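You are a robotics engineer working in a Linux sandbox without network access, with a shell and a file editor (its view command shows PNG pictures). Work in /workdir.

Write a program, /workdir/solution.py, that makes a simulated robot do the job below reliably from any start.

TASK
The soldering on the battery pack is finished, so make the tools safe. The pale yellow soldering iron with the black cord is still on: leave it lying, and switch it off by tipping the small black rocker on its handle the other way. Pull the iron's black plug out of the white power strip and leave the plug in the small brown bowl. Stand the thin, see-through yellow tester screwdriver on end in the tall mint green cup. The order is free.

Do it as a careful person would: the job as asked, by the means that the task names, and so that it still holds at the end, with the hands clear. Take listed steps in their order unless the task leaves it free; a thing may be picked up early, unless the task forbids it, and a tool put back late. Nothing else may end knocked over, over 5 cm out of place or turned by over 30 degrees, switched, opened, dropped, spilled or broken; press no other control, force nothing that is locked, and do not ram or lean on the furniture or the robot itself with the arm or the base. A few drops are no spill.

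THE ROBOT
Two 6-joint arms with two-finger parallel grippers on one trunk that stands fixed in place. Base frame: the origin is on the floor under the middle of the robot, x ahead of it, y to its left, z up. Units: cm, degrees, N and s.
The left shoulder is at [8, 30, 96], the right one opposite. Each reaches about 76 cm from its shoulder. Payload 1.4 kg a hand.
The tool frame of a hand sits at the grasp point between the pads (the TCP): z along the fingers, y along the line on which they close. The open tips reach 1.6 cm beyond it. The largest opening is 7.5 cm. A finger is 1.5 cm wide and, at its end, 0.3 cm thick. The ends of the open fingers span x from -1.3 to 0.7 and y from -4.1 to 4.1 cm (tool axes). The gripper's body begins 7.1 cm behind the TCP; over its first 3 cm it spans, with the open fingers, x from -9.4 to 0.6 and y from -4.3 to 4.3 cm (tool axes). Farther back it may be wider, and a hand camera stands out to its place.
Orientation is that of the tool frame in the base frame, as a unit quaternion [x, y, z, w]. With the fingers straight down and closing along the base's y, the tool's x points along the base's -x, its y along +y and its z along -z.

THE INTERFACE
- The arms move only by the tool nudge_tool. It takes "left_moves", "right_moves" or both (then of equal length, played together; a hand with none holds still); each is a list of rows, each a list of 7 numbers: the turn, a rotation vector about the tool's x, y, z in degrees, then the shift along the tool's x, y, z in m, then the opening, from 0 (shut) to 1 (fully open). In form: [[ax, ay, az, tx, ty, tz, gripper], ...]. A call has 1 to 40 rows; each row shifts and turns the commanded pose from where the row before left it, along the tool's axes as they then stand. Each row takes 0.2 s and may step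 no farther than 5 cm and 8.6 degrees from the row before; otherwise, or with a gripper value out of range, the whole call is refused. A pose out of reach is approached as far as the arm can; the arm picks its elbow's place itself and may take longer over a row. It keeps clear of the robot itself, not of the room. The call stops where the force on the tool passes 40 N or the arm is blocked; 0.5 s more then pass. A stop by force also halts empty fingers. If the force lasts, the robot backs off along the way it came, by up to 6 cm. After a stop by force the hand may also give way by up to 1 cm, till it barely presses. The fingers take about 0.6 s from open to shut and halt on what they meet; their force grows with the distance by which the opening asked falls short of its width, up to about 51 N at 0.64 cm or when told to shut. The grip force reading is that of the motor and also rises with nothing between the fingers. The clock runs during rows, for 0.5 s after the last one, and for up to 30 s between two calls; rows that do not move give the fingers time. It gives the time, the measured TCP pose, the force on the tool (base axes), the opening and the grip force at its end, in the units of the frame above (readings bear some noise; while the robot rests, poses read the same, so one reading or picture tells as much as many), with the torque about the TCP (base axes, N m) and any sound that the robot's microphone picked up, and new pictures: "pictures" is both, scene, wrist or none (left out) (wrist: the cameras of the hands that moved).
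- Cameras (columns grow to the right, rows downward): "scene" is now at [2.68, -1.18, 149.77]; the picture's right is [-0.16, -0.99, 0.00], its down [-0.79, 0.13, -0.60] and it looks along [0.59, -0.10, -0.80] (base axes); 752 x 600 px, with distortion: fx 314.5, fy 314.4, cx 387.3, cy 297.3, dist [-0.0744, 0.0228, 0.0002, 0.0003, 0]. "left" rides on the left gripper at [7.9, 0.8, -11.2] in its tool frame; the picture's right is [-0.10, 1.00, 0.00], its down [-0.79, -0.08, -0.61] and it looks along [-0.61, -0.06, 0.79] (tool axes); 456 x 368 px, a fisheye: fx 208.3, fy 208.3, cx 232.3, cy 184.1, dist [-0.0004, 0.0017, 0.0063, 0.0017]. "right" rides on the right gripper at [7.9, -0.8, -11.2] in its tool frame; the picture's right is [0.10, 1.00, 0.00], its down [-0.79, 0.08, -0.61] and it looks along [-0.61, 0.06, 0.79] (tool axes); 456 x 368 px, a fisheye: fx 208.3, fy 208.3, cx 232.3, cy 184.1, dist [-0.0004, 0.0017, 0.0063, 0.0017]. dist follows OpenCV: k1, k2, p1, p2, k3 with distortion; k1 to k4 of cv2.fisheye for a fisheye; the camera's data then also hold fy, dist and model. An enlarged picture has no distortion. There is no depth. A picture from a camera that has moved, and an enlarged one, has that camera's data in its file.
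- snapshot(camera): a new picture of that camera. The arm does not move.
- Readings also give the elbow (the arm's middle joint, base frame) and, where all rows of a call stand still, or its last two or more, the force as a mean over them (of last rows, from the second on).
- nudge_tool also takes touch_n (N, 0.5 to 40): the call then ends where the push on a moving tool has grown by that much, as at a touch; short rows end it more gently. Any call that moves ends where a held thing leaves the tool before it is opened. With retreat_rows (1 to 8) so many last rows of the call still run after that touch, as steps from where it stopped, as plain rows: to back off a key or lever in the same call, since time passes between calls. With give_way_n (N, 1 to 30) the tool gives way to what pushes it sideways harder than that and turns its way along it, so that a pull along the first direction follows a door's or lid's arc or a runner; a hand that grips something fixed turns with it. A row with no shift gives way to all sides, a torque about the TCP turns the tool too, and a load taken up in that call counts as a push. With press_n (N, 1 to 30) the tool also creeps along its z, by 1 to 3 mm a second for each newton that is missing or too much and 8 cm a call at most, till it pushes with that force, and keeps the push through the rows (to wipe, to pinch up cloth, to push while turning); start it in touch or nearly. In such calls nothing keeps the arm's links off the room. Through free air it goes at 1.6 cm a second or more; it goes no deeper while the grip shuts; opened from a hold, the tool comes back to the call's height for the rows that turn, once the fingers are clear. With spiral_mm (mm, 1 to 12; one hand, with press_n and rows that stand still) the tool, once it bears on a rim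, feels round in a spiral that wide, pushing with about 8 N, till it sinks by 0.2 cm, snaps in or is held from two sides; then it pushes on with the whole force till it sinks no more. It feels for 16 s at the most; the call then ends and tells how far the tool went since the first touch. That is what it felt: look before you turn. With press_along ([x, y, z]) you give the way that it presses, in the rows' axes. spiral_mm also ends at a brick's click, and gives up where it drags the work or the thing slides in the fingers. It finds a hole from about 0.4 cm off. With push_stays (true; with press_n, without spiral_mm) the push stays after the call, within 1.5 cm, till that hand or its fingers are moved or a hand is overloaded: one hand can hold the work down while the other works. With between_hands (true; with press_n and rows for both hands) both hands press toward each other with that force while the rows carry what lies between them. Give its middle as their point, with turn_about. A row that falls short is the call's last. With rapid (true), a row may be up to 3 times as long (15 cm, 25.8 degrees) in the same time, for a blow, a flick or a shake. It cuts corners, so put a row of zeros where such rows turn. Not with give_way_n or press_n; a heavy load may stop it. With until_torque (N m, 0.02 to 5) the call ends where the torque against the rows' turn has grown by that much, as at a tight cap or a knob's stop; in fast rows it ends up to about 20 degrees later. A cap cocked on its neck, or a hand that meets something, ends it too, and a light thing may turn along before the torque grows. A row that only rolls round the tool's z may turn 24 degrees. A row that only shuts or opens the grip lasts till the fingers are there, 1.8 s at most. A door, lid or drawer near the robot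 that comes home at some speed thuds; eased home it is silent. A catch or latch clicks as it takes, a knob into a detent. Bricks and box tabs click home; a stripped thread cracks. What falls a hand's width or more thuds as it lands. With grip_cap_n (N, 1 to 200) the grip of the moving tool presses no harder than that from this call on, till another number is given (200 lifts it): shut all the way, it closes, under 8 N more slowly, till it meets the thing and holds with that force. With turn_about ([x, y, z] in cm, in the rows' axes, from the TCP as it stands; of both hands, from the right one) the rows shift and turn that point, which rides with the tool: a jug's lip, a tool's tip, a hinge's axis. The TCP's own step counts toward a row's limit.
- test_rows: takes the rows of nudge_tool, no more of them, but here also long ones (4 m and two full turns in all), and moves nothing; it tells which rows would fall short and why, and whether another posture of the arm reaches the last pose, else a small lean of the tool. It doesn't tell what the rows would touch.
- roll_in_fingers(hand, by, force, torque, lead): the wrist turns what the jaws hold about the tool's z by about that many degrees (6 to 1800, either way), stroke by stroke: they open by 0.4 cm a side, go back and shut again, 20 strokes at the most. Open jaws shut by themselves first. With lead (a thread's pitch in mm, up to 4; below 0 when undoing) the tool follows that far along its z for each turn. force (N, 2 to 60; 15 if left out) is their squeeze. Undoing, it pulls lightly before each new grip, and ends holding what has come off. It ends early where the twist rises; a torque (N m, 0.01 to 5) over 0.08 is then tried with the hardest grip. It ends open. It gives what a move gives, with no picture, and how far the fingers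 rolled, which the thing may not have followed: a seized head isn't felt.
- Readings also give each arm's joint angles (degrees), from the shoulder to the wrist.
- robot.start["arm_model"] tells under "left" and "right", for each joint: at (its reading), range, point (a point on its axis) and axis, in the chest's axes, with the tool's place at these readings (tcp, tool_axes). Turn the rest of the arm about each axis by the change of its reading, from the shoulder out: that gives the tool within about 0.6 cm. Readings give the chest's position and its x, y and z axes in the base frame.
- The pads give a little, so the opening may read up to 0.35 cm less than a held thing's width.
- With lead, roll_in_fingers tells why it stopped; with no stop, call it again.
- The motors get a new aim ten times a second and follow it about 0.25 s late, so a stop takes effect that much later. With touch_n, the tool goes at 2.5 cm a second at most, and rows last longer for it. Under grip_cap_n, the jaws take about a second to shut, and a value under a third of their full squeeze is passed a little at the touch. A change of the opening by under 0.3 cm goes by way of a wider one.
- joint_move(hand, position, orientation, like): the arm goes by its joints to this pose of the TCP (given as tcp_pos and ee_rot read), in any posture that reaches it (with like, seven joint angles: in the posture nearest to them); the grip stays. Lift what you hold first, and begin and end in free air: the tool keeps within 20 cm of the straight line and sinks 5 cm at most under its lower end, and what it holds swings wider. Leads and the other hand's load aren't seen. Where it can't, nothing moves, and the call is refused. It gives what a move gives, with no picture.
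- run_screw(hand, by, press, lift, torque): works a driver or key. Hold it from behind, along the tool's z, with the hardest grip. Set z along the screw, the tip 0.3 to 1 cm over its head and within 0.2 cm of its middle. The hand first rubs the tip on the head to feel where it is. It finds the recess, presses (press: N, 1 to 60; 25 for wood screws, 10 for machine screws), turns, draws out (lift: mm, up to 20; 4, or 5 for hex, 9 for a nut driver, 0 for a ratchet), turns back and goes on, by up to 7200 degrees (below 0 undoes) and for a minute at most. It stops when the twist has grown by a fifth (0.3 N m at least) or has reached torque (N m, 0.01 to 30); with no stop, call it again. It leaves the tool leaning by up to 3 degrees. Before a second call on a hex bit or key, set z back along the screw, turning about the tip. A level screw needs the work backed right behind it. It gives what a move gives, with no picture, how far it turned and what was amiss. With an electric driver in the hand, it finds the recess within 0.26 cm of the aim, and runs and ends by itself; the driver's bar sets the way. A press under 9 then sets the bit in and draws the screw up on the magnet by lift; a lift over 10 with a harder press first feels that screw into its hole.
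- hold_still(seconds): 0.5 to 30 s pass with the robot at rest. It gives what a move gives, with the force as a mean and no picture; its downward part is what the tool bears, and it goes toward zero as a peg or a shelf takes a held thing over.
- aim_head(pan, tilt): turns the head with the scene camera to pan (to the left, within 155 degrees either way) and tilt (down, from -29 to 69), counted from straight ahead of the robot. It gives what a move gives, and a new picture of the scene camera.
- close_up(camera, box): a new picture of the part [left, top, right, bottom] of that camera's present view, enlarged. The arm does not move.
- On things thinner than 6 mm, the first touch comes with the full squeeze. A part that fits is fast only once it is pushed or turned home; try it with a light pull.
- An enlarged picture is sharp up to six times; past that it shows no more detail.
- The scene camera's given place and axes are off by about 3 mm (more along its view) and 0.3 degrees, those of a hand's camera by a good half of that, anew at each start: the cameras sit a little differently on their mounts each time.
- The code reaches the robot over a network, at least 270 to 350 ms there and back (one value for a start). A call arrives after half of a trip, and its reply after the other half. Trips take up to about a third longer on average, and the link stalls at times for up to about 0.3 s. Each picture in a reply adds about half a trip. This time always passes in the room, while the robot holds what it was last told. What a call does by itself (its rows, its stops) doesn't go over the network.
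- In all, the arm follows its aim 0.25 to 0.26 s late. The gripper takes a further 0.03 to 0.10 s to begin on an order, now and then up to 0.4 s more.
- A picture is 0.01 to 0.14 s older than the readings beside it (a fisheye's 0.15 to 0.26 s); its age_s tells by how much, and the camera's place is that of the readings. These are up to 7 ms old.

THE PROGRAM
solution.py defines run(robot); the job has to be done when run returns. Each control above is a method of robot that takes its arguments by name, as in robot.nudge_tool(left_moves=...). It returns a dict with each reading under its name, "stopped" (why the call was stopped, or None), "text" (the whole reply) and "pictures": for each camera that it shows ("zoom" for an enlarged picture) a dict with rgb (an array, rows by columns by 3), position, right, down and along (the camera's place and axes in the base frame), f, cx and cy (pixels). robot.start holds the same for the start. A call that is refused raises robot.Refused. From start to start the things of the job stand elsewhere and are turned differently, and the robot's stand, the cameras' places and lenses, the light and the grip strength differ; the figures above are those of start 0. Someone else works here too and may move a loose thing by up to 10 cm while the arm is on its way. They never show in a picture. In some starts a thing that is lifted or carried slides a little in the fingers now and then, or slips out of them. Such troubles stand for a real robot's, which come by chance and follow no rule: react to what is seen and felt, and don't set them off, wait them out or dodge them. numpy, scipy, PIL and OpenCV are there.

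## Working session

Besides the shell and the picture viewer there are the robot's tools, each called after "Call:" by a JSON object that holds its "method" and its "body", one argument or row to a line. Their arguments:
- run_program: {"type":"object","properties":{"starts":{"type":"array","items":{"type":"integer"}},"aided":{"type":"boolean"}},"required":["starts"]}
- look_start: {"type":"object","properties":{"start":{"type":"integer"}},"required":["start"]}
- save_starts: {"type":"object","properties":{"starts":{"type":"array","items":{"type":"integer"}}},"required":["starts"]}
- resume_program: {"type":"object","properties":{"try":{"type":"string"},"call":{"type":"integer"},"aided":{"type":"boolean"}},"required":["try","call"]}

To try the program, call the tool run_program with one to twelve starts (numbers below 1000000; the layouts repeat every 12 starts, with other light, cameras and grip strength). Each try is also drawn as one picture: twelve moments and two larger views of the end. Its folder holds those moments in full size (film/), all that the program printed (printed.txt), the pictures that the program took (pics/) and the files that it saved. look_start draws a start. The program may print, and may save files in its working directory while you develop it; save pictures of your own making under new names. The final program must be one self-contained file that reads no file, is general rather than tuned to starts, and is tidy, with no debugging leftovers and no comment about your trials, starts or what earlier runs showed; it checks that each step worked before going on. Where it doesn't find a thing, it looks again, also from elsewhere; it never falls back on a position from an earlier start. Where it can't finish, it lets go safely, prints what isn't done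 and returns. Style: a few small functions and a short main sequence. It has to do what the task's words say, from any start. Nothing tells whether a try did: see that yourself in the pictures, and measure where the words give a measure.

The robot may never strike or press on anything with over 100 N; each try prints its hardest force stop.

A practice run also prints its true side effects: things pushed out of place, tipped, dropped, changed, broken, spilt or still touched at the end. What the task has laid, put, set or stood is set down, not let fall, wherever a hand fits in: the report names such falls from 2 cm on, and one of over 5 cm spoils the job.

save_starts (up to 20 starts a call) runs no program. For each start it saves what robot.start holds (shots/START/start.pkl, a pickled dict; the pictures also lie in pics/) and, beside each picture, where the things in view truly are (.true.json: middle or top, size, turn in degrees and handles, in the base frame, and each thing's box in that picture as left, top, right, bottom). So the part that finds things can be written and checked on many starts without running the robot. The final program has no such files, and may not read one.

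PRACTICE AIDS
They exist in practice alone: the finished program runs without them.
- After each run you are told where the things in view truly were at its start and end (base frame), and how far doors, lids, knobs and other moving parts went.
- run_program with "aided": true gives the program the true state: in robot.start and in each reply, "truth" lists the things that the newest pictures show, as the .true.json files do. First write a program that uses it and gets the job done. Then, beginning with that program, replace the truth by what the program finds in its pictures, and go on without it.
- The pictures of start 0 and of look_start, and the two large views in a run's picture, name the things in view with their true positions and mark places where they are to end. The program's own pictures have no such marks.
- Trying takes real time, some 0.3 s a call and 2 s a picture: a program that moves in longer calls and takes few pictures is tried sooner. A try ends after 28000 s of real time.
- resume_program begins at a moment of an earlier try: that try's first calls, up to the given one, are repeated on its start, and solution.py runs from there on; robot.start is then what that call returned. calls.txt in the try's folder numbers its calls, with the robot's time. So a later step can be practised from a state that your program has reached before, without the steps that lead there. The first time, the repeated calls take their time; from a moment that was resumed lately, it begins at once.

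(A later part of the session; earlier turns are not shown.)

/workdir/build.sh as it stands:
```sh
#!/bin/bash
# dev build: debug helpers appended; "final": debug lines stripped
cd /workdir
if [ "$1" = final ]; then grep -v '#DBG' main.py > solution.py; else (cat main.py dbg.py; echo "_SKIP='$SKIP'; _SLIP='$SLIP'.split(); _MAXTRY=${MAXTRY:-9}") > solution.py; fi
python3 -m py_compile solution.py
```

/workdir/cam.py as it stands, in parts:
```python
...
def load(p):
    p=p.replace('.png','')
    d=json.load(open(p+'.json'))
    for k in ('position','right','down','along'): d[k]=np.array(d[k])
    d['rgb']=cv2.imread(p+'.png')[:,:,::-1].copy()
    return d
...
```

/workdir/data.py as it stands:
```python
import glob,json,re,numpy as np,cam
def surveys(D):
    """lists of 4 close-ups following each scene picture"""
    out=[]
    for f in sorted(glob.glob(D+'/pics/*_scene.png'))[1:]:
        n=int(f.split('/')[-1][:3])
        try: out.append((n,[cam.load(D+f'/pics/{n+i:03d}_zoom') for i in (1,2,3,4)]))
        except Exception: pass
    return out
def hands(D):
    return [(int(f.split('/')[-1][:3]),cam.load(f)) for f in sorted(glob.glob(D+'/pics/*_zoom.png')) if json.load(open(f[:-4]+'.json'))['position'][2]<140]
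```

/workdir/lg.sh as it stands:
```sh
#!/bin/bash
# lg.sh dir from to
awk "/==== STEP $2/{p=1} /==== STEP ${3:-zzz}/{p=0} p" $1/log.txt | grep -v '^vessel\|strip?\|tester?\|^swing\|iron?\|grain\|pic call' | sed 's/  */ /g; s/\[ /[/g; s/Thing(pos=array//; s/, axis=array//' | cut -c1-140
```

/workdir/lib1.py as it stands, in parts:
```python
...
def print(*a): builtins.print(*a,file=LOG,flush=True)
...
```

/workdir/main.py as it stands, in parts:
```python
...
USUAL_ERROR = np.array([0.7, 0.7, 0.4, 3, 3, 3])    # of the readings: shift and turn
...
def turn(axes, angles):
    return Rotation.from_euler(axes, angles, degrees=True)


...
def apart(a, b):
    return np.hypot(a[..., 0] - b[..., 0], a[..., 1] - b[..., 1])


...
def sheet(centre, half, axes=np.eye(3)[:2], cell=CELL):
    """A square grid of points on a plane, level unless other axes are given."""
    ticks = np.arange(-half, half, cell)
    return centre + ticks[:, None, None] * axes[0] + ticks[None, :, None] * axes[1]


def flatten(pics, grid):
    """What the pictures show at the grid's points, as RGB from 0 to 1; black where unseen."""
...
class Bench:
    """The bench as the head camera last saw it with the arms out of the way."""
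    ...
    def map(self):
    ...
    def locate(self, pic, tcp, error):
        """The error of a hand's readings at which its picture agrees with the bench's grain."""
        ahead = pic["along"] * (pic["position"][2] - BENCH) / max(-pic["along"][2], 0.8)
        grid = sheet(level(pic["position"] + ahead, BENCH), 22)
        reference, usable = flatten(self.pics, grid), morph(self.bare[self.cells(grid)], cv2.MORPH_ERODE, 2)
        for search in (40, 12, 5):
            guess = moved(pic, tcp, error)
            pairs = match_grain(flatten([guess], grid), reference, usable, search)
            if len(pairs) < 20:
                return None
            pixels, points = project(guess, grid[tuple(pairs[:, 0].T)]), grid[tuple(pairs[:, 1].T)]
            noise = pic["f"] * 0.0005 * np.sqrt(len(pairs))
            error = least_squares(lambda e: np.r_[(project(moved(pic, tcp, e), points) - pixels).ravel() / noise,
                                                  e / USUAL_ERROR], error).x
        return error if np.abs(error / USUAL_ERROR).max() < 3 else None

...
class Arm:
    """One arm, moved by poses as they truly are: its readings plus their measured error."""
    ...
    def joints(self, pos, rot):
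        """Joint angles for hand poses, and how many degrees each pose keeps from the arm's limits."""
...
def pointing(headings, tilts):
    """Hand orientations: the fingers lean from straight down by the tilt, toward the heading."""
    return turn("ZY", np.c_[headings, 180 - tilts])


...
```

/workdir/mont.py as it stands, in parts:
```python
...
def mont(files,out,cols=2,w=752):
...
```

View /workdir/pics/a.png

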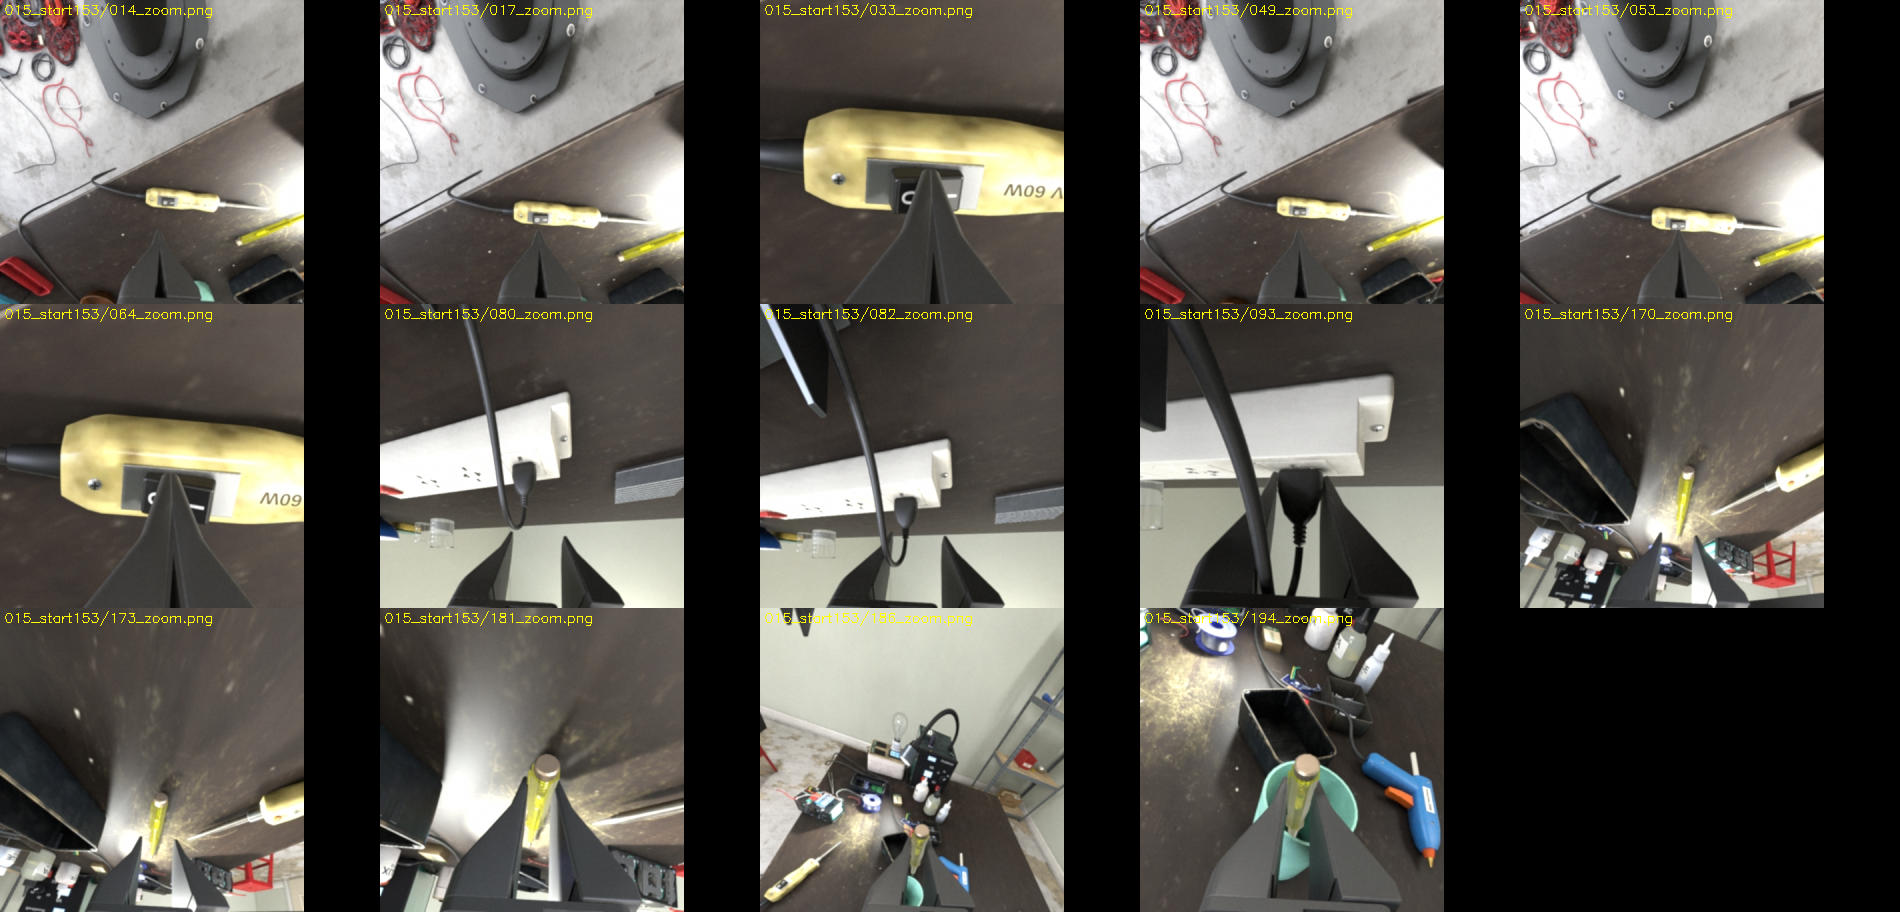

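```bash
cd /workdir && cat > t.py <<'E'
import data, main as m, numpy as np, cv2, builtins
np.set_printoptions(precision=2,suppress=True,linewidth=200)
m.dbg=lambda *a:None; m.dbgimg=lambda *a:None
D='runs/015_start153'
S=data.surveys(D); H=dict(data.hands(D))
b=m.Bench(None); b.pics=[s for s in S if s[0]<80][-1][1]; b.area=m.sheet(m.turn("z",-12).apply([58,0,75.]),50); b.map()
old=m.USUAL_ERROR
for n,tcp in ((80,[74.1,-39.25,87.78]),(82,[73.76,-39.21,84.6])):
    import inspect
    src=inspect.getsource(m.Bench.locate).replace("return error if np.abs(error / USUAL_ERROR).max() < 3 else None","return error")
    import textwrap; ns={}; exec(textwrap.dedent(src),m.__dict__,ns)
    print(ns['locate'](b,H[n],np.array(tcp),np.zeros(6)))
E
python3 t.py; ./lg.sh runs/015_start153 "switch_off 0" "unplug 0"; grep -h "SETBACK\|STEP" runs/015_start144/log.txt; grep -h "^look" runs/015_*/log.txt runs/014_*/log.txt | grep True | sed 's/.*True \[//; s/\].*//' | python3 -c "
import sys,numpy as np
a=np.array([list(map(float,l.split())) for l in sys.stdin]); print(a.mean(0).round(2),a.std(0).round(2),abs(a).max(0))"
```

```text
[ 0.41  0.1  -1.29  0.93  3.47 -1.06]
[ 0.47  0.06 -1.26  0.91  3.45 -1.21]
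==== STEP switch_off 0
FOUND iron ([40.52, -6.58, 77.45])([-0.47, -0.88, 0. ]))
marks [[0.89, 0.0, 40.6, -6.85, 77.69], [0.54, 1.0, 39.47, -6.05, 77.64]]
best right [40.6 -6.85 79.29] -28.0 0.0 [28.71 46.36 69.16 64.47 0. 56.71] 2.0 0.0
 mv 16.4 r 5 [16.74 -59.2 102.15] F [0.6 0.1 -0.8] w 0.0 
 mv 22.5 r 26 [33.1 -11.03 102.8 ] F [-3. -3.1 -2.2] w 0.0 
 mv 25.2 r 9 [40.47 -6.8 86.74] F [-3.9 -3. 1.2] w 0.0 
 TRUE iron (42.8, -1.7, 76.0, -118.0, 5) [74.9, 77.1]
look right True [0.82 -1.26 -0.34 -3.03 1.96 -0.82] tcp [40.47 -6.8 86.74]
RECHECK ([40.56, -6.72, 77.45])([-0.48, -0.88, -0. ]))
 mv 29.0 r 7 [41.01 -7.03 81.94] F [1.3 -1.2 2.2] w 0.0 
look right True [0.79 -1.4 -0.38 -3.16 2. -0.89] tcp [40.19 -5.77 82.28]
marks [[0.92, 0.0, 40.62, -6.89, 77.66], [0.58, 1.0, 40.52, -6.86, 77.64]]
 mv 31.9 r 3 [40.67 -6.87 80.45] F [-1.8 -1.3 2.1] w 0.0 
 mv 33.2 r 2 [40.46 -6.9 79.65] F [-7.1 -4.5 0.7] w 0.0 
 mv 34.4 r 2 [40.64 -6.73 79.49] F [2.5 1.5 0.5] w 0.0 
 mv 35.7 r 2 [40.37 -6.89 79.45] F [1.4 1.3 -0.3] w 0.0 
 mv 36.9 r 2 [40.5 -6.89 79.4 ] F [-4.7 -2.8 0.3] w 0.0 
 mv 38.2 r 2 [40.66 -6.85 79.43] F [-4.5 -2.9 0.3] w 0.0 
 mv 39.6 r 3 [40.82 -6.75 79.33] F [-0.2 -0.4 0.9] w 0.0 
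 mv 41.3 r 4 [40.74 -6.77 79.15] F [3.7 3.2 2.4] w 0.0 
 mv 42.8 r 3 [40.8 -6.86 79.08] F [4.5 2.7 6. ] w 0.0 
 mv 44.3 r 3 [40.71 -6.77 79.08] F [4.7 2.7 6.6] w 0.0 
 mv 45.7 r 3 [40.69 -6.79 79.04] F [4.2 2.2 10.4] w 0.0 
 mv 47.2 r 3 [40.69 -6.8 78.99] F [4.3 1.4 10.7] w 0.0 
 mv 51.2 r 13 [40.4 -7.02 86.04] F [0.8 -0.2 -2.5] w 0.0 
 mv 53.8 r 9 [33.77 -11.57 101.25] F [2.8 0.4 -0.8] w 0.0 
 mv 59.9 r 26 [17.62 -60.56 100.62] F [1.7 -1.4 0.9] w 0.0 
FOUND iron ([40.5 , -6.57, 77.45])([-0.47, -0.88, 0. ]))
marks [[0.89, 0.0, 40.54, -6.87, 77.7], [0.53, 1.0, 39.44, -6.06, 77.64]]
==== STEP switch_off 1
FOUND iron ([40.5 , -6.57, 77.45])([-0.47, -0.88, 0. ]))
marks [[0.89, 0.0, 40.54, -6.87, 77.7], [0.53, 1.0, 39.44, -6.06, 77.64]]
best right [40.54 -6.87 79.3 ] -28.19 0.0 [30.19 43.13 74.13 59.44 -1.75 57.55] 2.0 0.0
 mv 68.3 r 5 [17.6 -60.56 100.62] F [2.3 -2.2 1. ] w 0.0 
 mv 74.3 r 26 [33.5 -11.49 101.33] F [-1.1 -1.1 -0.8] w 0.0 
 mv 77.0 r 9 [40.42 -7.01 85.5 ] F [-3.9 -3. 0.5] w 0.0 
look right True [0.8 -1.3 -0.47 -3.26 1.91 -0.87] tcp [39.63 -5.61 85.88]
RECHECK ([40.47, -6.69, 77.45])([-0.48, -0.87, -0. ]))
 mv 80.4 r 5 [40.87 -6.61 82.15] F [-0.7 -0.1 1.7] w 0.0 
 mv 81.6 r 2 [40.53 -6.77 81.67] F [-0.5 0.3 1.7] w 0.0 
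look right True [0.72 -1.21 -0.44 -3.37 1.86 -0.78] tcp [39.73 -5.47 82.14]
marks [[0.8, 0.0, 40.64, -6.88, 77.66], [0.8, 1.0, 40.54, -6.84, 77.64]]
 mv 84.4 r 3 [40.52 -6.9 80.53] F [-0.8 0.1 1.9] w 0.0 
 mv 85.7 r 2 [40.59 -6.85 79.76] F [0.8 1. 2.3] w 0.0 
 mv 87.1 r 3 [40.58 -6.9 79.43] F [-1.4 -0.1 2.2] w 0.0 
 mv 88.5 r 3 [40.62 -6.87 79.11] F [-1.3 -0.9 1.5] w 0.0 
 mv 90.0 r 3 [40.63 -6.88 79.06] F [-2. -1.8 5. ] w 0.0 
 mv 91.5 r 3 [40.61 -6.86 79.03] F [-1.5 -0.7 5.9] w 0.0 
 mv 93.0 r 3 [40.6 -6.86 78.96] F [-3.9 -2.7 9.9] w 0.0 
 mv 94.4 r 3 [40.56 -7.02 78.86] F [2.4 0.2 10.5] w 0.0 
 mv 98.4 r 13 [40.36 -7.09 86.25] F [6.4 3.9 -1.7] w 0.0 
 mv 101.2 r 9 [33.81 -11.64 101.17] F [6. 3.7 2.7] w 0.0 
 mv 107.3 r 26 [17.53 -60.48 100.71] F [1.5 -3.4 1.9] w 0.0 
FOUND iron ([40.49, -6.65, 77.45])([-0.47, -0.88, 0. ]))
marks [[0.53, 0.0, 39.61, -6.06, 77.63], [0.92, 1.0, 40.4, -7.08, 77.56]]
==== STEP switch_off 0
==== STEP switch_off 1
==== STEP unplug 0
==== STEP stow_tester 0
[ 0.18 -0.19 -0.21 -0.26  0.63  0.24] [0.58 0.62 0.51 2.15 1.92 2.1 ] [1.39 1.4  1.18 4.12 4.69 4.92]
```

```bash
cd /workdir && cat runs/015_start153/pics/033_zoom.json; echo; cat runs/015_start153/pics/000_right.json; echo; ls runs/015_start153; sed -n 20,30p runs/015_start153/calls.txt | cut -c1-250; cat cam.py | head -30
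```

```text
{"position": [31.96, -3.3, 90.41], "right": [0.3689, 0.9248, 0.0934], "down": [0.701, -0.3427, 0.6255], "along": [0.6104, -0.1653, -0.7747], "f": 890.4, "cx": 238.5, "cy": 384.2, "age_s": 0.214}
{"position": [22.02, -26.43, 114.53], "right": [-0.095, 0.9955, 0.0067], "down": [0.7828, 0.0706, 0.6184], "along": [0.6151, 0.064, -0.7859], "f": 208.3, "cx": 232.3, "cy": 184.1, "fy": 208.3, "dist": [-0.0004, 0.0017, 0.0063, 0.0017], "model": "fisheye", "age_s": 0.216}
calls.txt
film
film.png
held_17.jpg
log.txt
pics
printed.txt
room_1.jpg
room_10.jpg
room_11.jpg
room_12.jpg
room_13.jpg
room_14.jpg
room_15.jpg
room_16.jpg
room_18.jpg
room_2.jpg
room_3.jpg
room_4.jpg
room_5.jpg
room_6.jpg
room_7.jpg
room_8.jpg
room_9.jpg
solution.py
20 39.6 s nudge_tool
21 41.3 s nudge_tool
22 42.8 s nudge_tool
23 44.3 s nudge_tool
24 45.7 s nudge_tool
25 47.2 s nudge_tool
26 47.5 s close_up
27 51.2 s nudge_tool
28 53.8 s nudge_tool
29 59.9 s nudge_tool
30 61.3 s aim_head
import numpy as np, cv2, json
def load(p):
    p=p.replace('.png','')
    d=json.load(open(p+'.json'))
    for k in ('position','right','down','along'): d[k]=np.array(d[k])
    d['rgb']=cv2.imread(p+'.png')[:,:,::-1].copy()
    return d
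def project(pic,p):
    d=np.asarray(p,float)-pic['position']
    x,y,z=d@pic['right'],d@pic['down'],d@pic['along']
    r=np.hypot(x,y)+1e-9
    if pic.get('model')=='fisheye':
        t=np.arctan2(r,z); k=pic['dist']
        s=t*(1+k[0]*t**2+k[1]*t**4+k[2]*t**6+k[3]*t**8)/r
    else:
        z=np.maximum(z,1e-3)
        k=pic.get('dist',[0,0]); r2=(r/z)**2
        s=(1+k[0]*r2+k[1]*r2*r2)/z
    return np.stack([pic['f']*x*s+pic['cx'],pic.get('fy',pic['f'])*y*s+pic['cy']],-1)
def topview(pic,c,half,res=0.05,z=75):
    g=np.arange(-half,half,res)
    X,Y=np.meshgrid(c[0]-g,c[1]-g,indexing='ij')
    uv=project(pic,np.stack([X,Y,np.full_like(X,z)],-1)).astype(np.float32)
    return cv2.remap(pic['rgb'],uv[...,0],uv[...,1],cv2.INTER_LINEAR)
```

```bash
cd /workdir && python3 - <<'E'
import glob,json,mont
out=[]
for D in sorted(glob.glob('runs/015_*')):
    fs=[f for f in sorted(glob.glob(D+'/pics/*_zoom.png')) if json.load(open(f[:-4]+'.json'))['position'][2]<140]
    out+= [f for f in fs if json.load(open(f[:-4]+'.json'))['f']>1200][:1]
print(len(out)); mont.mont(out,'pics/a.png',4,440)
E
```

```text
0Traceback (most recent call last):
  File "<stdin>", line 6, in <module>
  File "/workdir/mont.py", line 13, in mont
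    cv2.imwrite(out,np.vstack([np.hstack(ims[i:i+cols]) for i in range(0,len(ims),cols)]))
                    ~~~~~~~~~^^^^^^^^^^^^^^^^^^^^^^^^^^^^^^^^^^^^^^^^^^^^^^^^^^^^^^^^^^^^
    return _nx.concatenate(arrs, 0, dtype=dtype, casting=casting)
           ~~~~~~~~~~~~~~~^^^^^^^^^^^^^^^^^^^^^^^^^^^^^^^^^^^^^^^
ValueError: need at least one array to concatenate
```

View /workdir/pics/a.png

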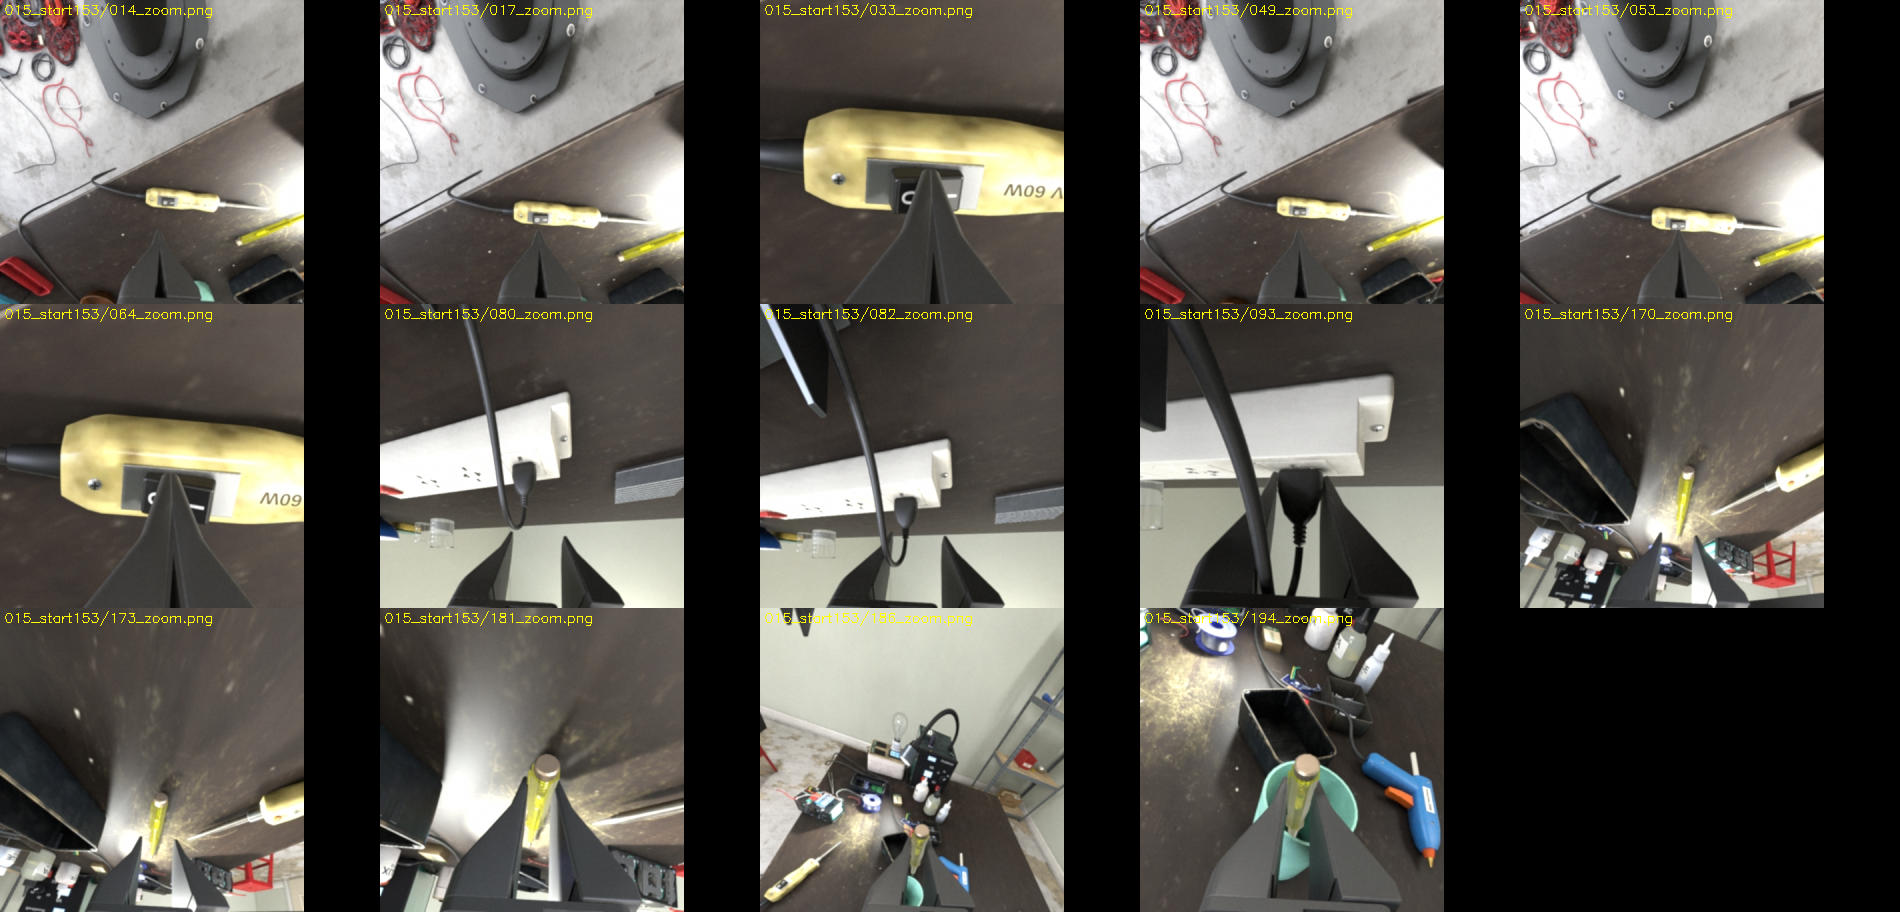

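```bash
cd /workdir && python3 - <<'E'
import glob,json,mont,pickle,cam,cv2,numpy as np
from scipy.spatial.transform import Rotation as R
np.set_printoptions(precision=3,suppress=True)
T=[]
for f in sorted(glob.glob('shots/*/start.pkl'))[:50]:
    s=pickle.load(open(f,'rb')); p=s['pictures']['right']; r=R.from_quat(s['right_ee_rot'])
    tip=np.array(s['right_tcp_pos'])+r.apply([0,0,1.6])-p['position']
    T.append([tip@p[k] for k in('right','down','along')]+[p['f'],p['cx'],p['cy']])
T=np.array(T); print(T.mean(0),T.std(0))
x,y,z=T.mean(0)[:3]
out=[]
for D in sorted(glob.glob('runs/015_*')):
    fs=[f for f in sorted(glob.glob(D+'/pics/*_zoom.png')) if json.load(open(f[:-4]+'.json'))['position'][2]<140]
    f=[f for f in fs if json.load(open(f[:-4]+'.json'))['f']>800][0]
    p=cam.load(f); im=cv2.imread(f); im=(255*(im/255.)**0.6).astype(np.uint8)
    u,v=int(p['f']*x/z+p['cx']),int(p['f']*y/z+p['cy'])
    cv2.drawMarker(im,(u,v),(0,0,255),0,12,1); cv2.putText(im,D[-3:],(u-90,v-70),0,0.6,(0,255,0),2)
    out.append(im[v-100:v+60,u-100:u+100].copy())
mont.mont(out,'pics/a.png',4,400)
E
```

```text
[  0.011  -1.567  14.998 208.3   232.3   184.1  ] [0.04  0.039 0.029 0.    0.    0.   ]
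```

View /workdir/pics/a.png

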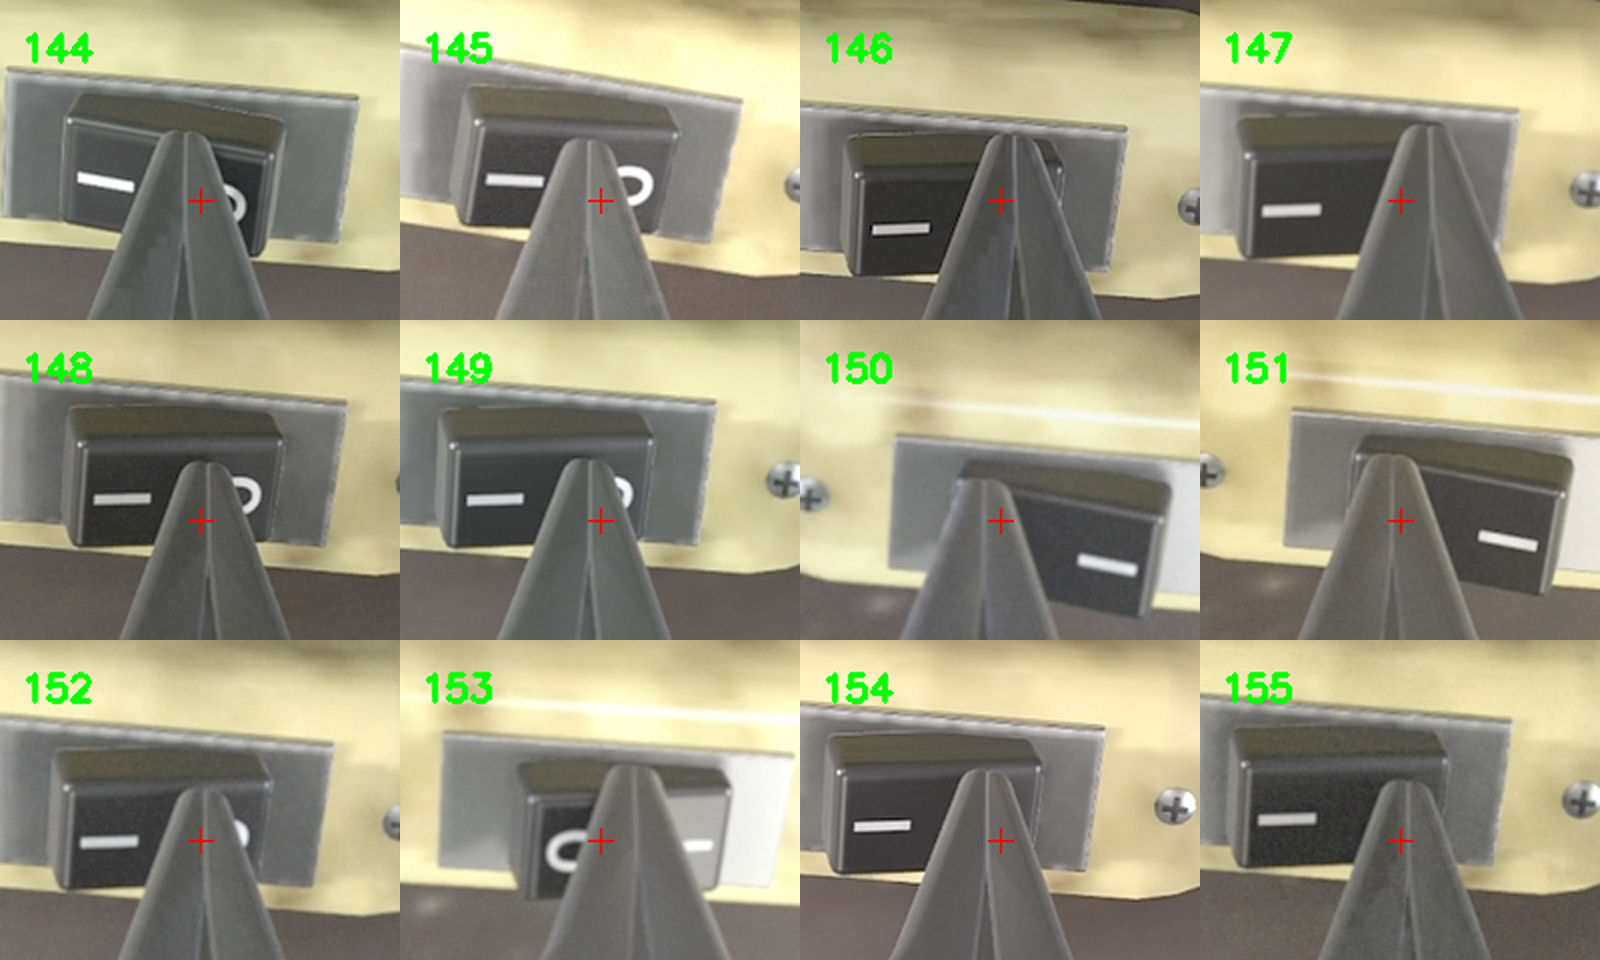

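```bash
cd /workdir && cat > t.py <<'E'
import data, main as m, numpy as np, cv2, glob, pickle
from scipy.spatial.transform import Rotation as R
np.set_printoptions(precision=2,suppress=True,linewidth=200)
s=pickle.load(open('shots/0/start.pkl','rb')); p=s['pictures']['right']; r=R.from_quat(s['right_ee_rot'])
C=np.array([p[k] for k in('right','down','along')]); Ct=r.inv().apply(C); pt=r.inv().apply(p['position']-s['right_tcp_pos'])
print(pt)
meas=dict(zip(range(144,156),np.array([-17,-14,13,30,7,-11,-15,-11,4,32,-15,7])/120))
ims=[]
for D in sorted(glob.glob('runs/015_*')):
    H=data.hands(D); out=[]
    for n,pic in H[:2]:
        rot=R.align_vectors([pic[k] for k in('right','down','along')],Ct)[0]; pos=pic['position']-rot.apply(pt)
        grid=m.sheet(pos+rot.apply([0.6,0,-1.2]),0.8,rot.apply([[0,0,1],[0,1,0]]),0.02)
        im=m.flatten([pic],grid); prof=im.mean((0,2))
        out.append((prof.argmin()-40)*0.02)
    ims.append(im**0.6)
    print(D[-3:],np.array(out),round(meas[int(D[-3:])],2))
cv2.imwrite('pics/a.png',cv2.resize((np.hstack(ims)[...,::-1]*255).astype(np.uint8),None,fx=1.6,fy=1.6))
E
python3 t.py
```

```text
[  7.93  -0.8  -11.21]
144 [0.78 0.12] -0.14
145 [ 0.76 -0.16] -0.12
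146 [-0.68  0.06] 0.11
147 [0.18 0.18] 0.25
148 [ 0.78 -0.02] 0.06
149 [ 0.74 -0.16] -0.09
150 [-0.38 -0.22] -0.12
151 [ 0.78 -0.14] -0.09
152 [0.76 0.38] 0.03
153 [0.2  0.22] 0.27
154 [ 0.78 -0.16] -0.12
155 [0.34 0.32] 0.06
```

View /workdir/pics/a.png

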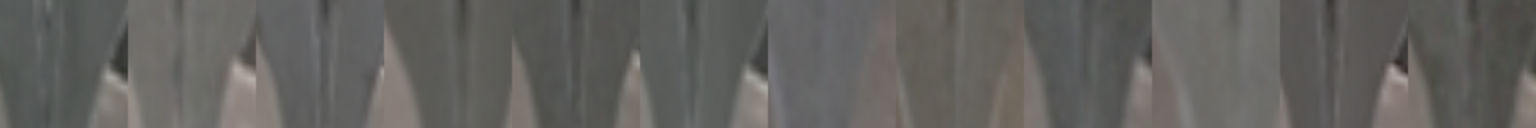

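```bash
cd /workdir && sed -i 's/\[0.6,0,-1.2\]),0.8/[0.6,0,-2.9]),0.7/; s/prof=im.mean((0,2))/prof=cv2.GaussianBlur(im,(0,0),6).mean((0,2))/; s/argmin()-40/argmin()-35/' t.py && python3 t.py
```

```text
[  7.93  -0.8  -11.21]
144 [-0.16 -0.16] -0.14
145 [-0.16 -0.16] -0.12
146 [0.06 0.06] 0.11
147 [0.18 0.18] 0.25
148 [0. 0.] 0.06
149 [-0.14 -0.16] -0.09
150 [-0.2 -0.2] -0.12
151 [-0.14 -0.14] -0.09
152 [-0.02 -0.02] 0.03
153 [0.22 0.22] 0.27
154 [-0.18 -0.18] -0.12
155 [0.02 0.02] 0.06
```

View /workdir/pics/a.png

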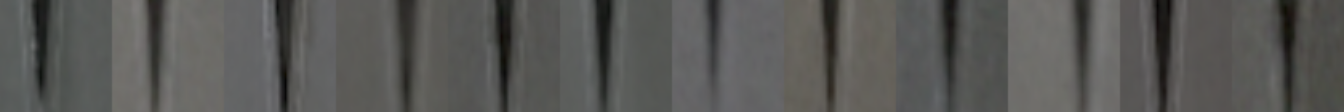

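```bash
cd /workdir && cat > t.py <<'E'
import data, main as m, numpy as np, cv2, glob, re
np.set_printoptions(precision=2,suppress=True,linewidth=200)
m.dbg=lambda *a:None
area=m.sheet(m.turn("z",-12).apply([58,0,75.]),50)[::4,::4]
def hsv(c): return cv2.cvtColor(np.float32(c)[None,None],cv2.COLOR_RGB2HSV)[0,0]
rows=[]
for D in sorted(glob.glob('runs/01[1345]_*')):
    S=data.surveys(D)
    if not S: continue
    pics=S[0][1]
    im=m.flatten(pics,area); bench=np.median(im[im.min(-1)>0.02],0)
    t=re.search(r'TRUE bowl \(([^,]*), ([^,]*),',open(D+'/log.txt').read())
    if not t: continue
    c=np.array([float(t[1]),float(t[2]),77.7])
    g=m.sheet(c,8); b=m.flatten(pics,g); bowl=np.median(b[m.apart(g,c)<4],0)
    k=bench.mean()/bench*np.array([1.1,0.98,0.92])
    rows.append(np.r_[bench/bench[1],bench[1],hsv(bench)[:2],hsv(bowl),hsv(bowl*k)[:2]])
    print(D[5:],rows[-1])
rows=np.array(rows); print(rows.mean(0),rows.std(0),rows.min(0),rows.max(0),sep='\n')
E
python3 t.py | tail -32
```

```text
013_start120 [ 1.09  1.    0.89  0.23 33.01  0.19 22.95  0.47  0.37 19.05  0.45]
013_start123 [ 1.04  1.    0.99  0.21  7.63  0.05 21.4   0.43  0.29 20.68  0.5 ]
013_start126 [ 1.08  1.    0.92  0.21 30.94  0.15 23.81  0.51  0.29 21.18  0.51]
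013_start130 [ 1.13  1.    0.9   0.2  26.82  0.21 21.99  0.55  0.3  20.64  0.52]
014_start132 [ 1.06  1.    0.97  0.23 20.54  0.08 18.5   0.39  0.36 17.82  0.45]
014_start133 [ 1.14  1.    0.91  0.21 22.48  0.2  20.67  0.53  0.34 20.43  0.51]
014_start134 [ 1.09  1.    0.91  0.23 29.91  0.17 22.87  0.51  0.33 20.47  0.51]
014_start135 [ 1.09  1.    0.93  0.19 25.34  0.15 23.01  0.5   0.27 21.57  0.5 ]
014_start136 [ 1.11  1.    0.87  0.2  32.4   0.21 22.5   0.46  0.3  18.26  0.42]
014_start137 [ 1.15  1.    0.9   0.18 23.28  0.22 21.49  0.53  0.28 21.17  0.5 ]
014_start138 [ 1.1   1.    0.87  0.27 33.07  0.21 23.99  0.52  0.38 20.59  0.49]
014_start139 [ 1.01  1.    0.94  0.3  51.37  0.06 25.78  0.43  0.4  20.74  0.49]
014_start140 [ 1.13  1.    0.91  0.18 23.37  0.19 21.67  0.5   0.28 21.07  0.48]
014_start141 [ 1.11  1.    0.95  0.23 18.54  0.14 19.53  0.51  0.34 19.58  0.53]
014_start142 [ 1.13  1.    0.9   0.18 25.91  0.2  21.61  0.54  0.27 20.42  0.52]
014_start143 [ 1.14  1.    0.93  0.22 19.79  0.19 17.49  0.44  0.37 17.68  0.42]
015_start144 [ 1.1   1.    0.9   0.19 28.78  0.18 20.65  0.44  0.31 17.93  0.43]
015_start145 [ 1.07  1.    0.97  0.2  18.9   0.09 20.68  0.46  0.29 19.89  0.51]
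015_start146 [ 1.11  1.    0.93  0.24 23.36  0.16 21.65  0.51  0.34 20.79  0.51]
015_start147 [ 1.15  1.    0.87  0.19 27.45  0.25 22.57  0.56  0.29 21.17  0.51]
015_start148 [ 1.13  1.    0.9   0.16 26.84  0.21 21.82  0.5   0.25 20.12  0.47]
015_start149 [ 1.13  1.    0.87  0.21 29.66  0.23 23.2   0.52  0.32 20.75  0.48]
015_start150 [ 1.17  1.    0.89  0.21 22.77  0.24 20.94  0.55  0.31 21.01  0.51]
015_start151 [ 1.1   1.    0.87  0.24 32.8   0.21 24.27  0.52  0.35 20.96  0.49]
015_start152 [ 1.14  1.    0.92  0.16 21.09  0.19 20.96  0.51  0.26 20.98  0.49]
015_start153 [ 1.11  1.    0.96  0.21 14.86  0.13 18.91  0.51  0.32 19.53  0.53]
015_start154 [ 1.08  1.    0.96  0.18 19.37  0.11 20.68  0.5   0.26 20.03  0.53]
015_start155 [ 1.14  1.    0.88  0.2  27.64  0.23 20.44  0.5   0.34 18.19  0.46]
[ 1.1   1.    0.92  0.21 25.32  0.17 21.7   0.49  0.32 20.16  0.49]
[0.03 0.   0.03 0.03 7.7  0.05 1.7  0.04 0.04 1.13 0.03]
[ 1.01  1.    0.87  0.16  3.42  0.04 17.49  0.39  0.25 17.67  0.42]
[ 1.17  1.    1.    0.3  51.37  0.25 25.78  0.56  0.4  21.66  0.53]
```

```bash
cd /workdir && cp main.py main_v3.py && ./build.sh && cat >> solution.py <<'E'
def run(robot):
    arm = Arm(robot, "right", Bench(robot))
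    shown = 0
    for bearing, tilt, roll, z in [(0,0,0,85),(0,20,45,86),(-10,45,-20,86),(-25,60,0,88),(-25,60,30,79),(20,80,0,100),(30,30,60,80)]:
        rot = pointing(np.array([bearing]), np.array([tilt]))[0] * turn("z", roll)
        lo, hi = 45, 95
        for _ in range(9):
            x = (lo + hi) / 2
            pos = np.array([x, -35, z])
            row = [*(arm.rot.inv() * rot).as_rotvec(degrees=True), *arm.rot.inv().apply(pos - arm.pos) / 100, 1]
            text = robot.test_rows(right_moves=[[float(v) for v in row]])["text"]
            bad = "short" in text and "none" not in text.lower()[:60]
            if shown < 2: print(x, text[:300]); shown += 1
            lo, hi, last = (lo, x, text) if bad else (x, hi, locals().get("last", ""))
        a, spare = arm.joints(np.array([lo, -35, z]), rot)
        print(bearing, tilt, roll, z, round(lo, 1), a[0].round(), (spare / 6).round(2), last[:140])
E
```

```text
(no output)
```

Call:
{"method": "run_program", "body": {
  "starts": [0]
}}

```text
start 0: the program ran to its end; ended at 19 s after 63 calls; force stops 0; side effects: none; picture: runs/016_start0/film.png
truly, at the start (base frame, cm): iron switch middle [35.5, -6.4, 77.3], turned to 12.0 degrees (shut -12.0, open 12.0); iron plug middle [69.5, -40.5, 79.6], turned -90.0 degrees; brown scrap bowl middle [61.3, -20.1, 76.4], turned 178.0 degrees; neon mains tester middle [47.3, 8.1, 75.7], turned -85.0 degrees; mint pen cup middle [54.3, -7.7, 79.6], turned 177.0 degrees; white balance wire middle [32.2, 16.5, 79.7]; grey power lead middle [40.9, 24.1, 77.9]; red power lead middle [27.5, 16.2, 79.0]; work lamp head middle [56.2, 29.3, 91.9], turned to -0.0 degrees (shut -35.0, open 35.0); tweezers leg middle [33.7, 28.7, 75.4],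 turned to -0.0 degrees (shut 0.0, open 5.0); steel tweezers middle [33.7, 30.1, 75.4], turned -69.0 degrees; bare battery pack middle [34.7, 17.4, 77.3], turned -106.0 degrees; battery case lid middle [45.2, 32.2, 76.5], turned 88.0 degrees; glue gun cord middle [44.8, 35.2, 75.1]; soldering iron middle [37.8, -1.7, 76.0], turned -118.0 degrees; solder spool middle [47.5, 24.0, 76.3], turned -90.0 degrees
truly, at the end (base frame, cm): iron switch middle [35.5, -6.4, 77.3], turned to 12.0 degrees (shut -12.0, open 12.0); iron plug middle [69.5, -40.5, 79.6], turned -90.0 degrees; brown scrap bowl middle [61.3, -20.1, 76.4], turned 178.0 degrees; neon mains tester middle [47.3, 8.1, 75.7], turned -85.0 degrees; mint pen cup middle [54.3, -7.7, 79.6], turned 177.0 degrees; white balance wire middle [32.2, 16.5, 79.7]; grey power lead middle [40.9, 24.1, 77.9]; red power lead middle [27.5, 16.2, 79.0]; work lamp head middle [56.2, 29.3, 91.9], turned to -0.0 degrees (shut -35.0, open 35.0); tweezers leg middle [33.7, 28.7, 75.4], turned to -0.0 degrees (shut 0.0, open 5.0); steel tweezers middle [33.7, 30.1, 75.4], turned -69.0 degrees; bare battery pack middle [34.7, 17.4, 77.3], turned -106.0 degrees; battery case lid middle [45.2, 32.2, 76.5], turned 88.0 degrees; glue gun cord middle [44.8, 35.2, 75.1]; soldering iron middle [37.8, -1.7, 76.0], turned -118.0 degrees; solder spool middle [47.5, 24.0, 76.3], turned -90.0 degrees
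truly, parts that move: iron switch turns from -12 (shut) to 12 (open) degrees: 12 at the start, 12 to 12 on the way, 12 at the end; work lamp head turns from -35 (shut) to 35 (open) degrees: -0 at the start, -0 to -0 on the way, -0 at the end; tweezers leg turns from 0 (shut) to 5 (open) degrees: -0 at the start, -0 to -0 on the way, -0 at the end
70.0 right hand would fall short: row 1 (row 1: joint 4 at its end (1 is at the shoulder); short by 24.5 cm and 0.0 degrees; no clear posture reaches the last pose from here)
57.5 right hand would fall short: row 1 (row 1: joint 4 at its end (1 is at the shoulder); short by 6.6 cm and 0.0 degrees; no clear posture reaches the last pose from here; it does with the tool turned by [0.0, -15.0, 0.0] degrees about the base axes)
0 0 0 85 53.6 [ -5.  75.   0. 105.   0.  -5.] [-0.46] right hand would fall short: row 1 (row 1: joint 4 at its end (1 is at the shoulder); short by 0.5 cm and 0.0 degrees; no clear posture reac
0 20 45 86 62.7 [-9. 75.  0. 85. -3. 37.] [-0.2] right hand would fall short: row 1 (row 1: the arm can't take that pose from this posture; short by 0.5 cm and 0.0 degrees; no clear posture
-10 45 -20 86 72.4 [ -2.  79.   0.  56.   6. -14.] [-0.14] right hand would fall short: row 1 (row 1: the arm is stretched; short by 0.4 cm and 0.0 degrees; no clear posture reaches the last pose fro
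-25 60 0 88 76.5 [ 0. 81.  0. 42. 22. 13.] [-0.23] right hand would fall short: row 1 (row 1: the arm is stretched; short by 0.4 cm and 0.0 degrees; no clear posture reaches the last pose fro
-25 60 30 79 78.3 [-2. 92.  0. 31. 20. 42.] [-0.17] right hand would fall short: row 1 (row 1: the arm is stretched; short by 0.4 cm and 0.0 degrees; no clear posture reaches the last pose fro
20 80 0 100 79.3 [-10.  76.   0.  26. -30.  -6.] [-0.18] right hand would fall short: row 1 (row 1: the arm is stretched; short by 0.4 cm and 0.0 degrees; no clear posture reaches the last pose fro
30 30 60 80 64.8 [-12.  83.   0.  74. -19.  22.] [-0.18] right hand would fall short: row 1 (row 1: the arm is stretched; short by 0.4 cm and 0.0 degrees; no clear posture reaches the last pose fro
```

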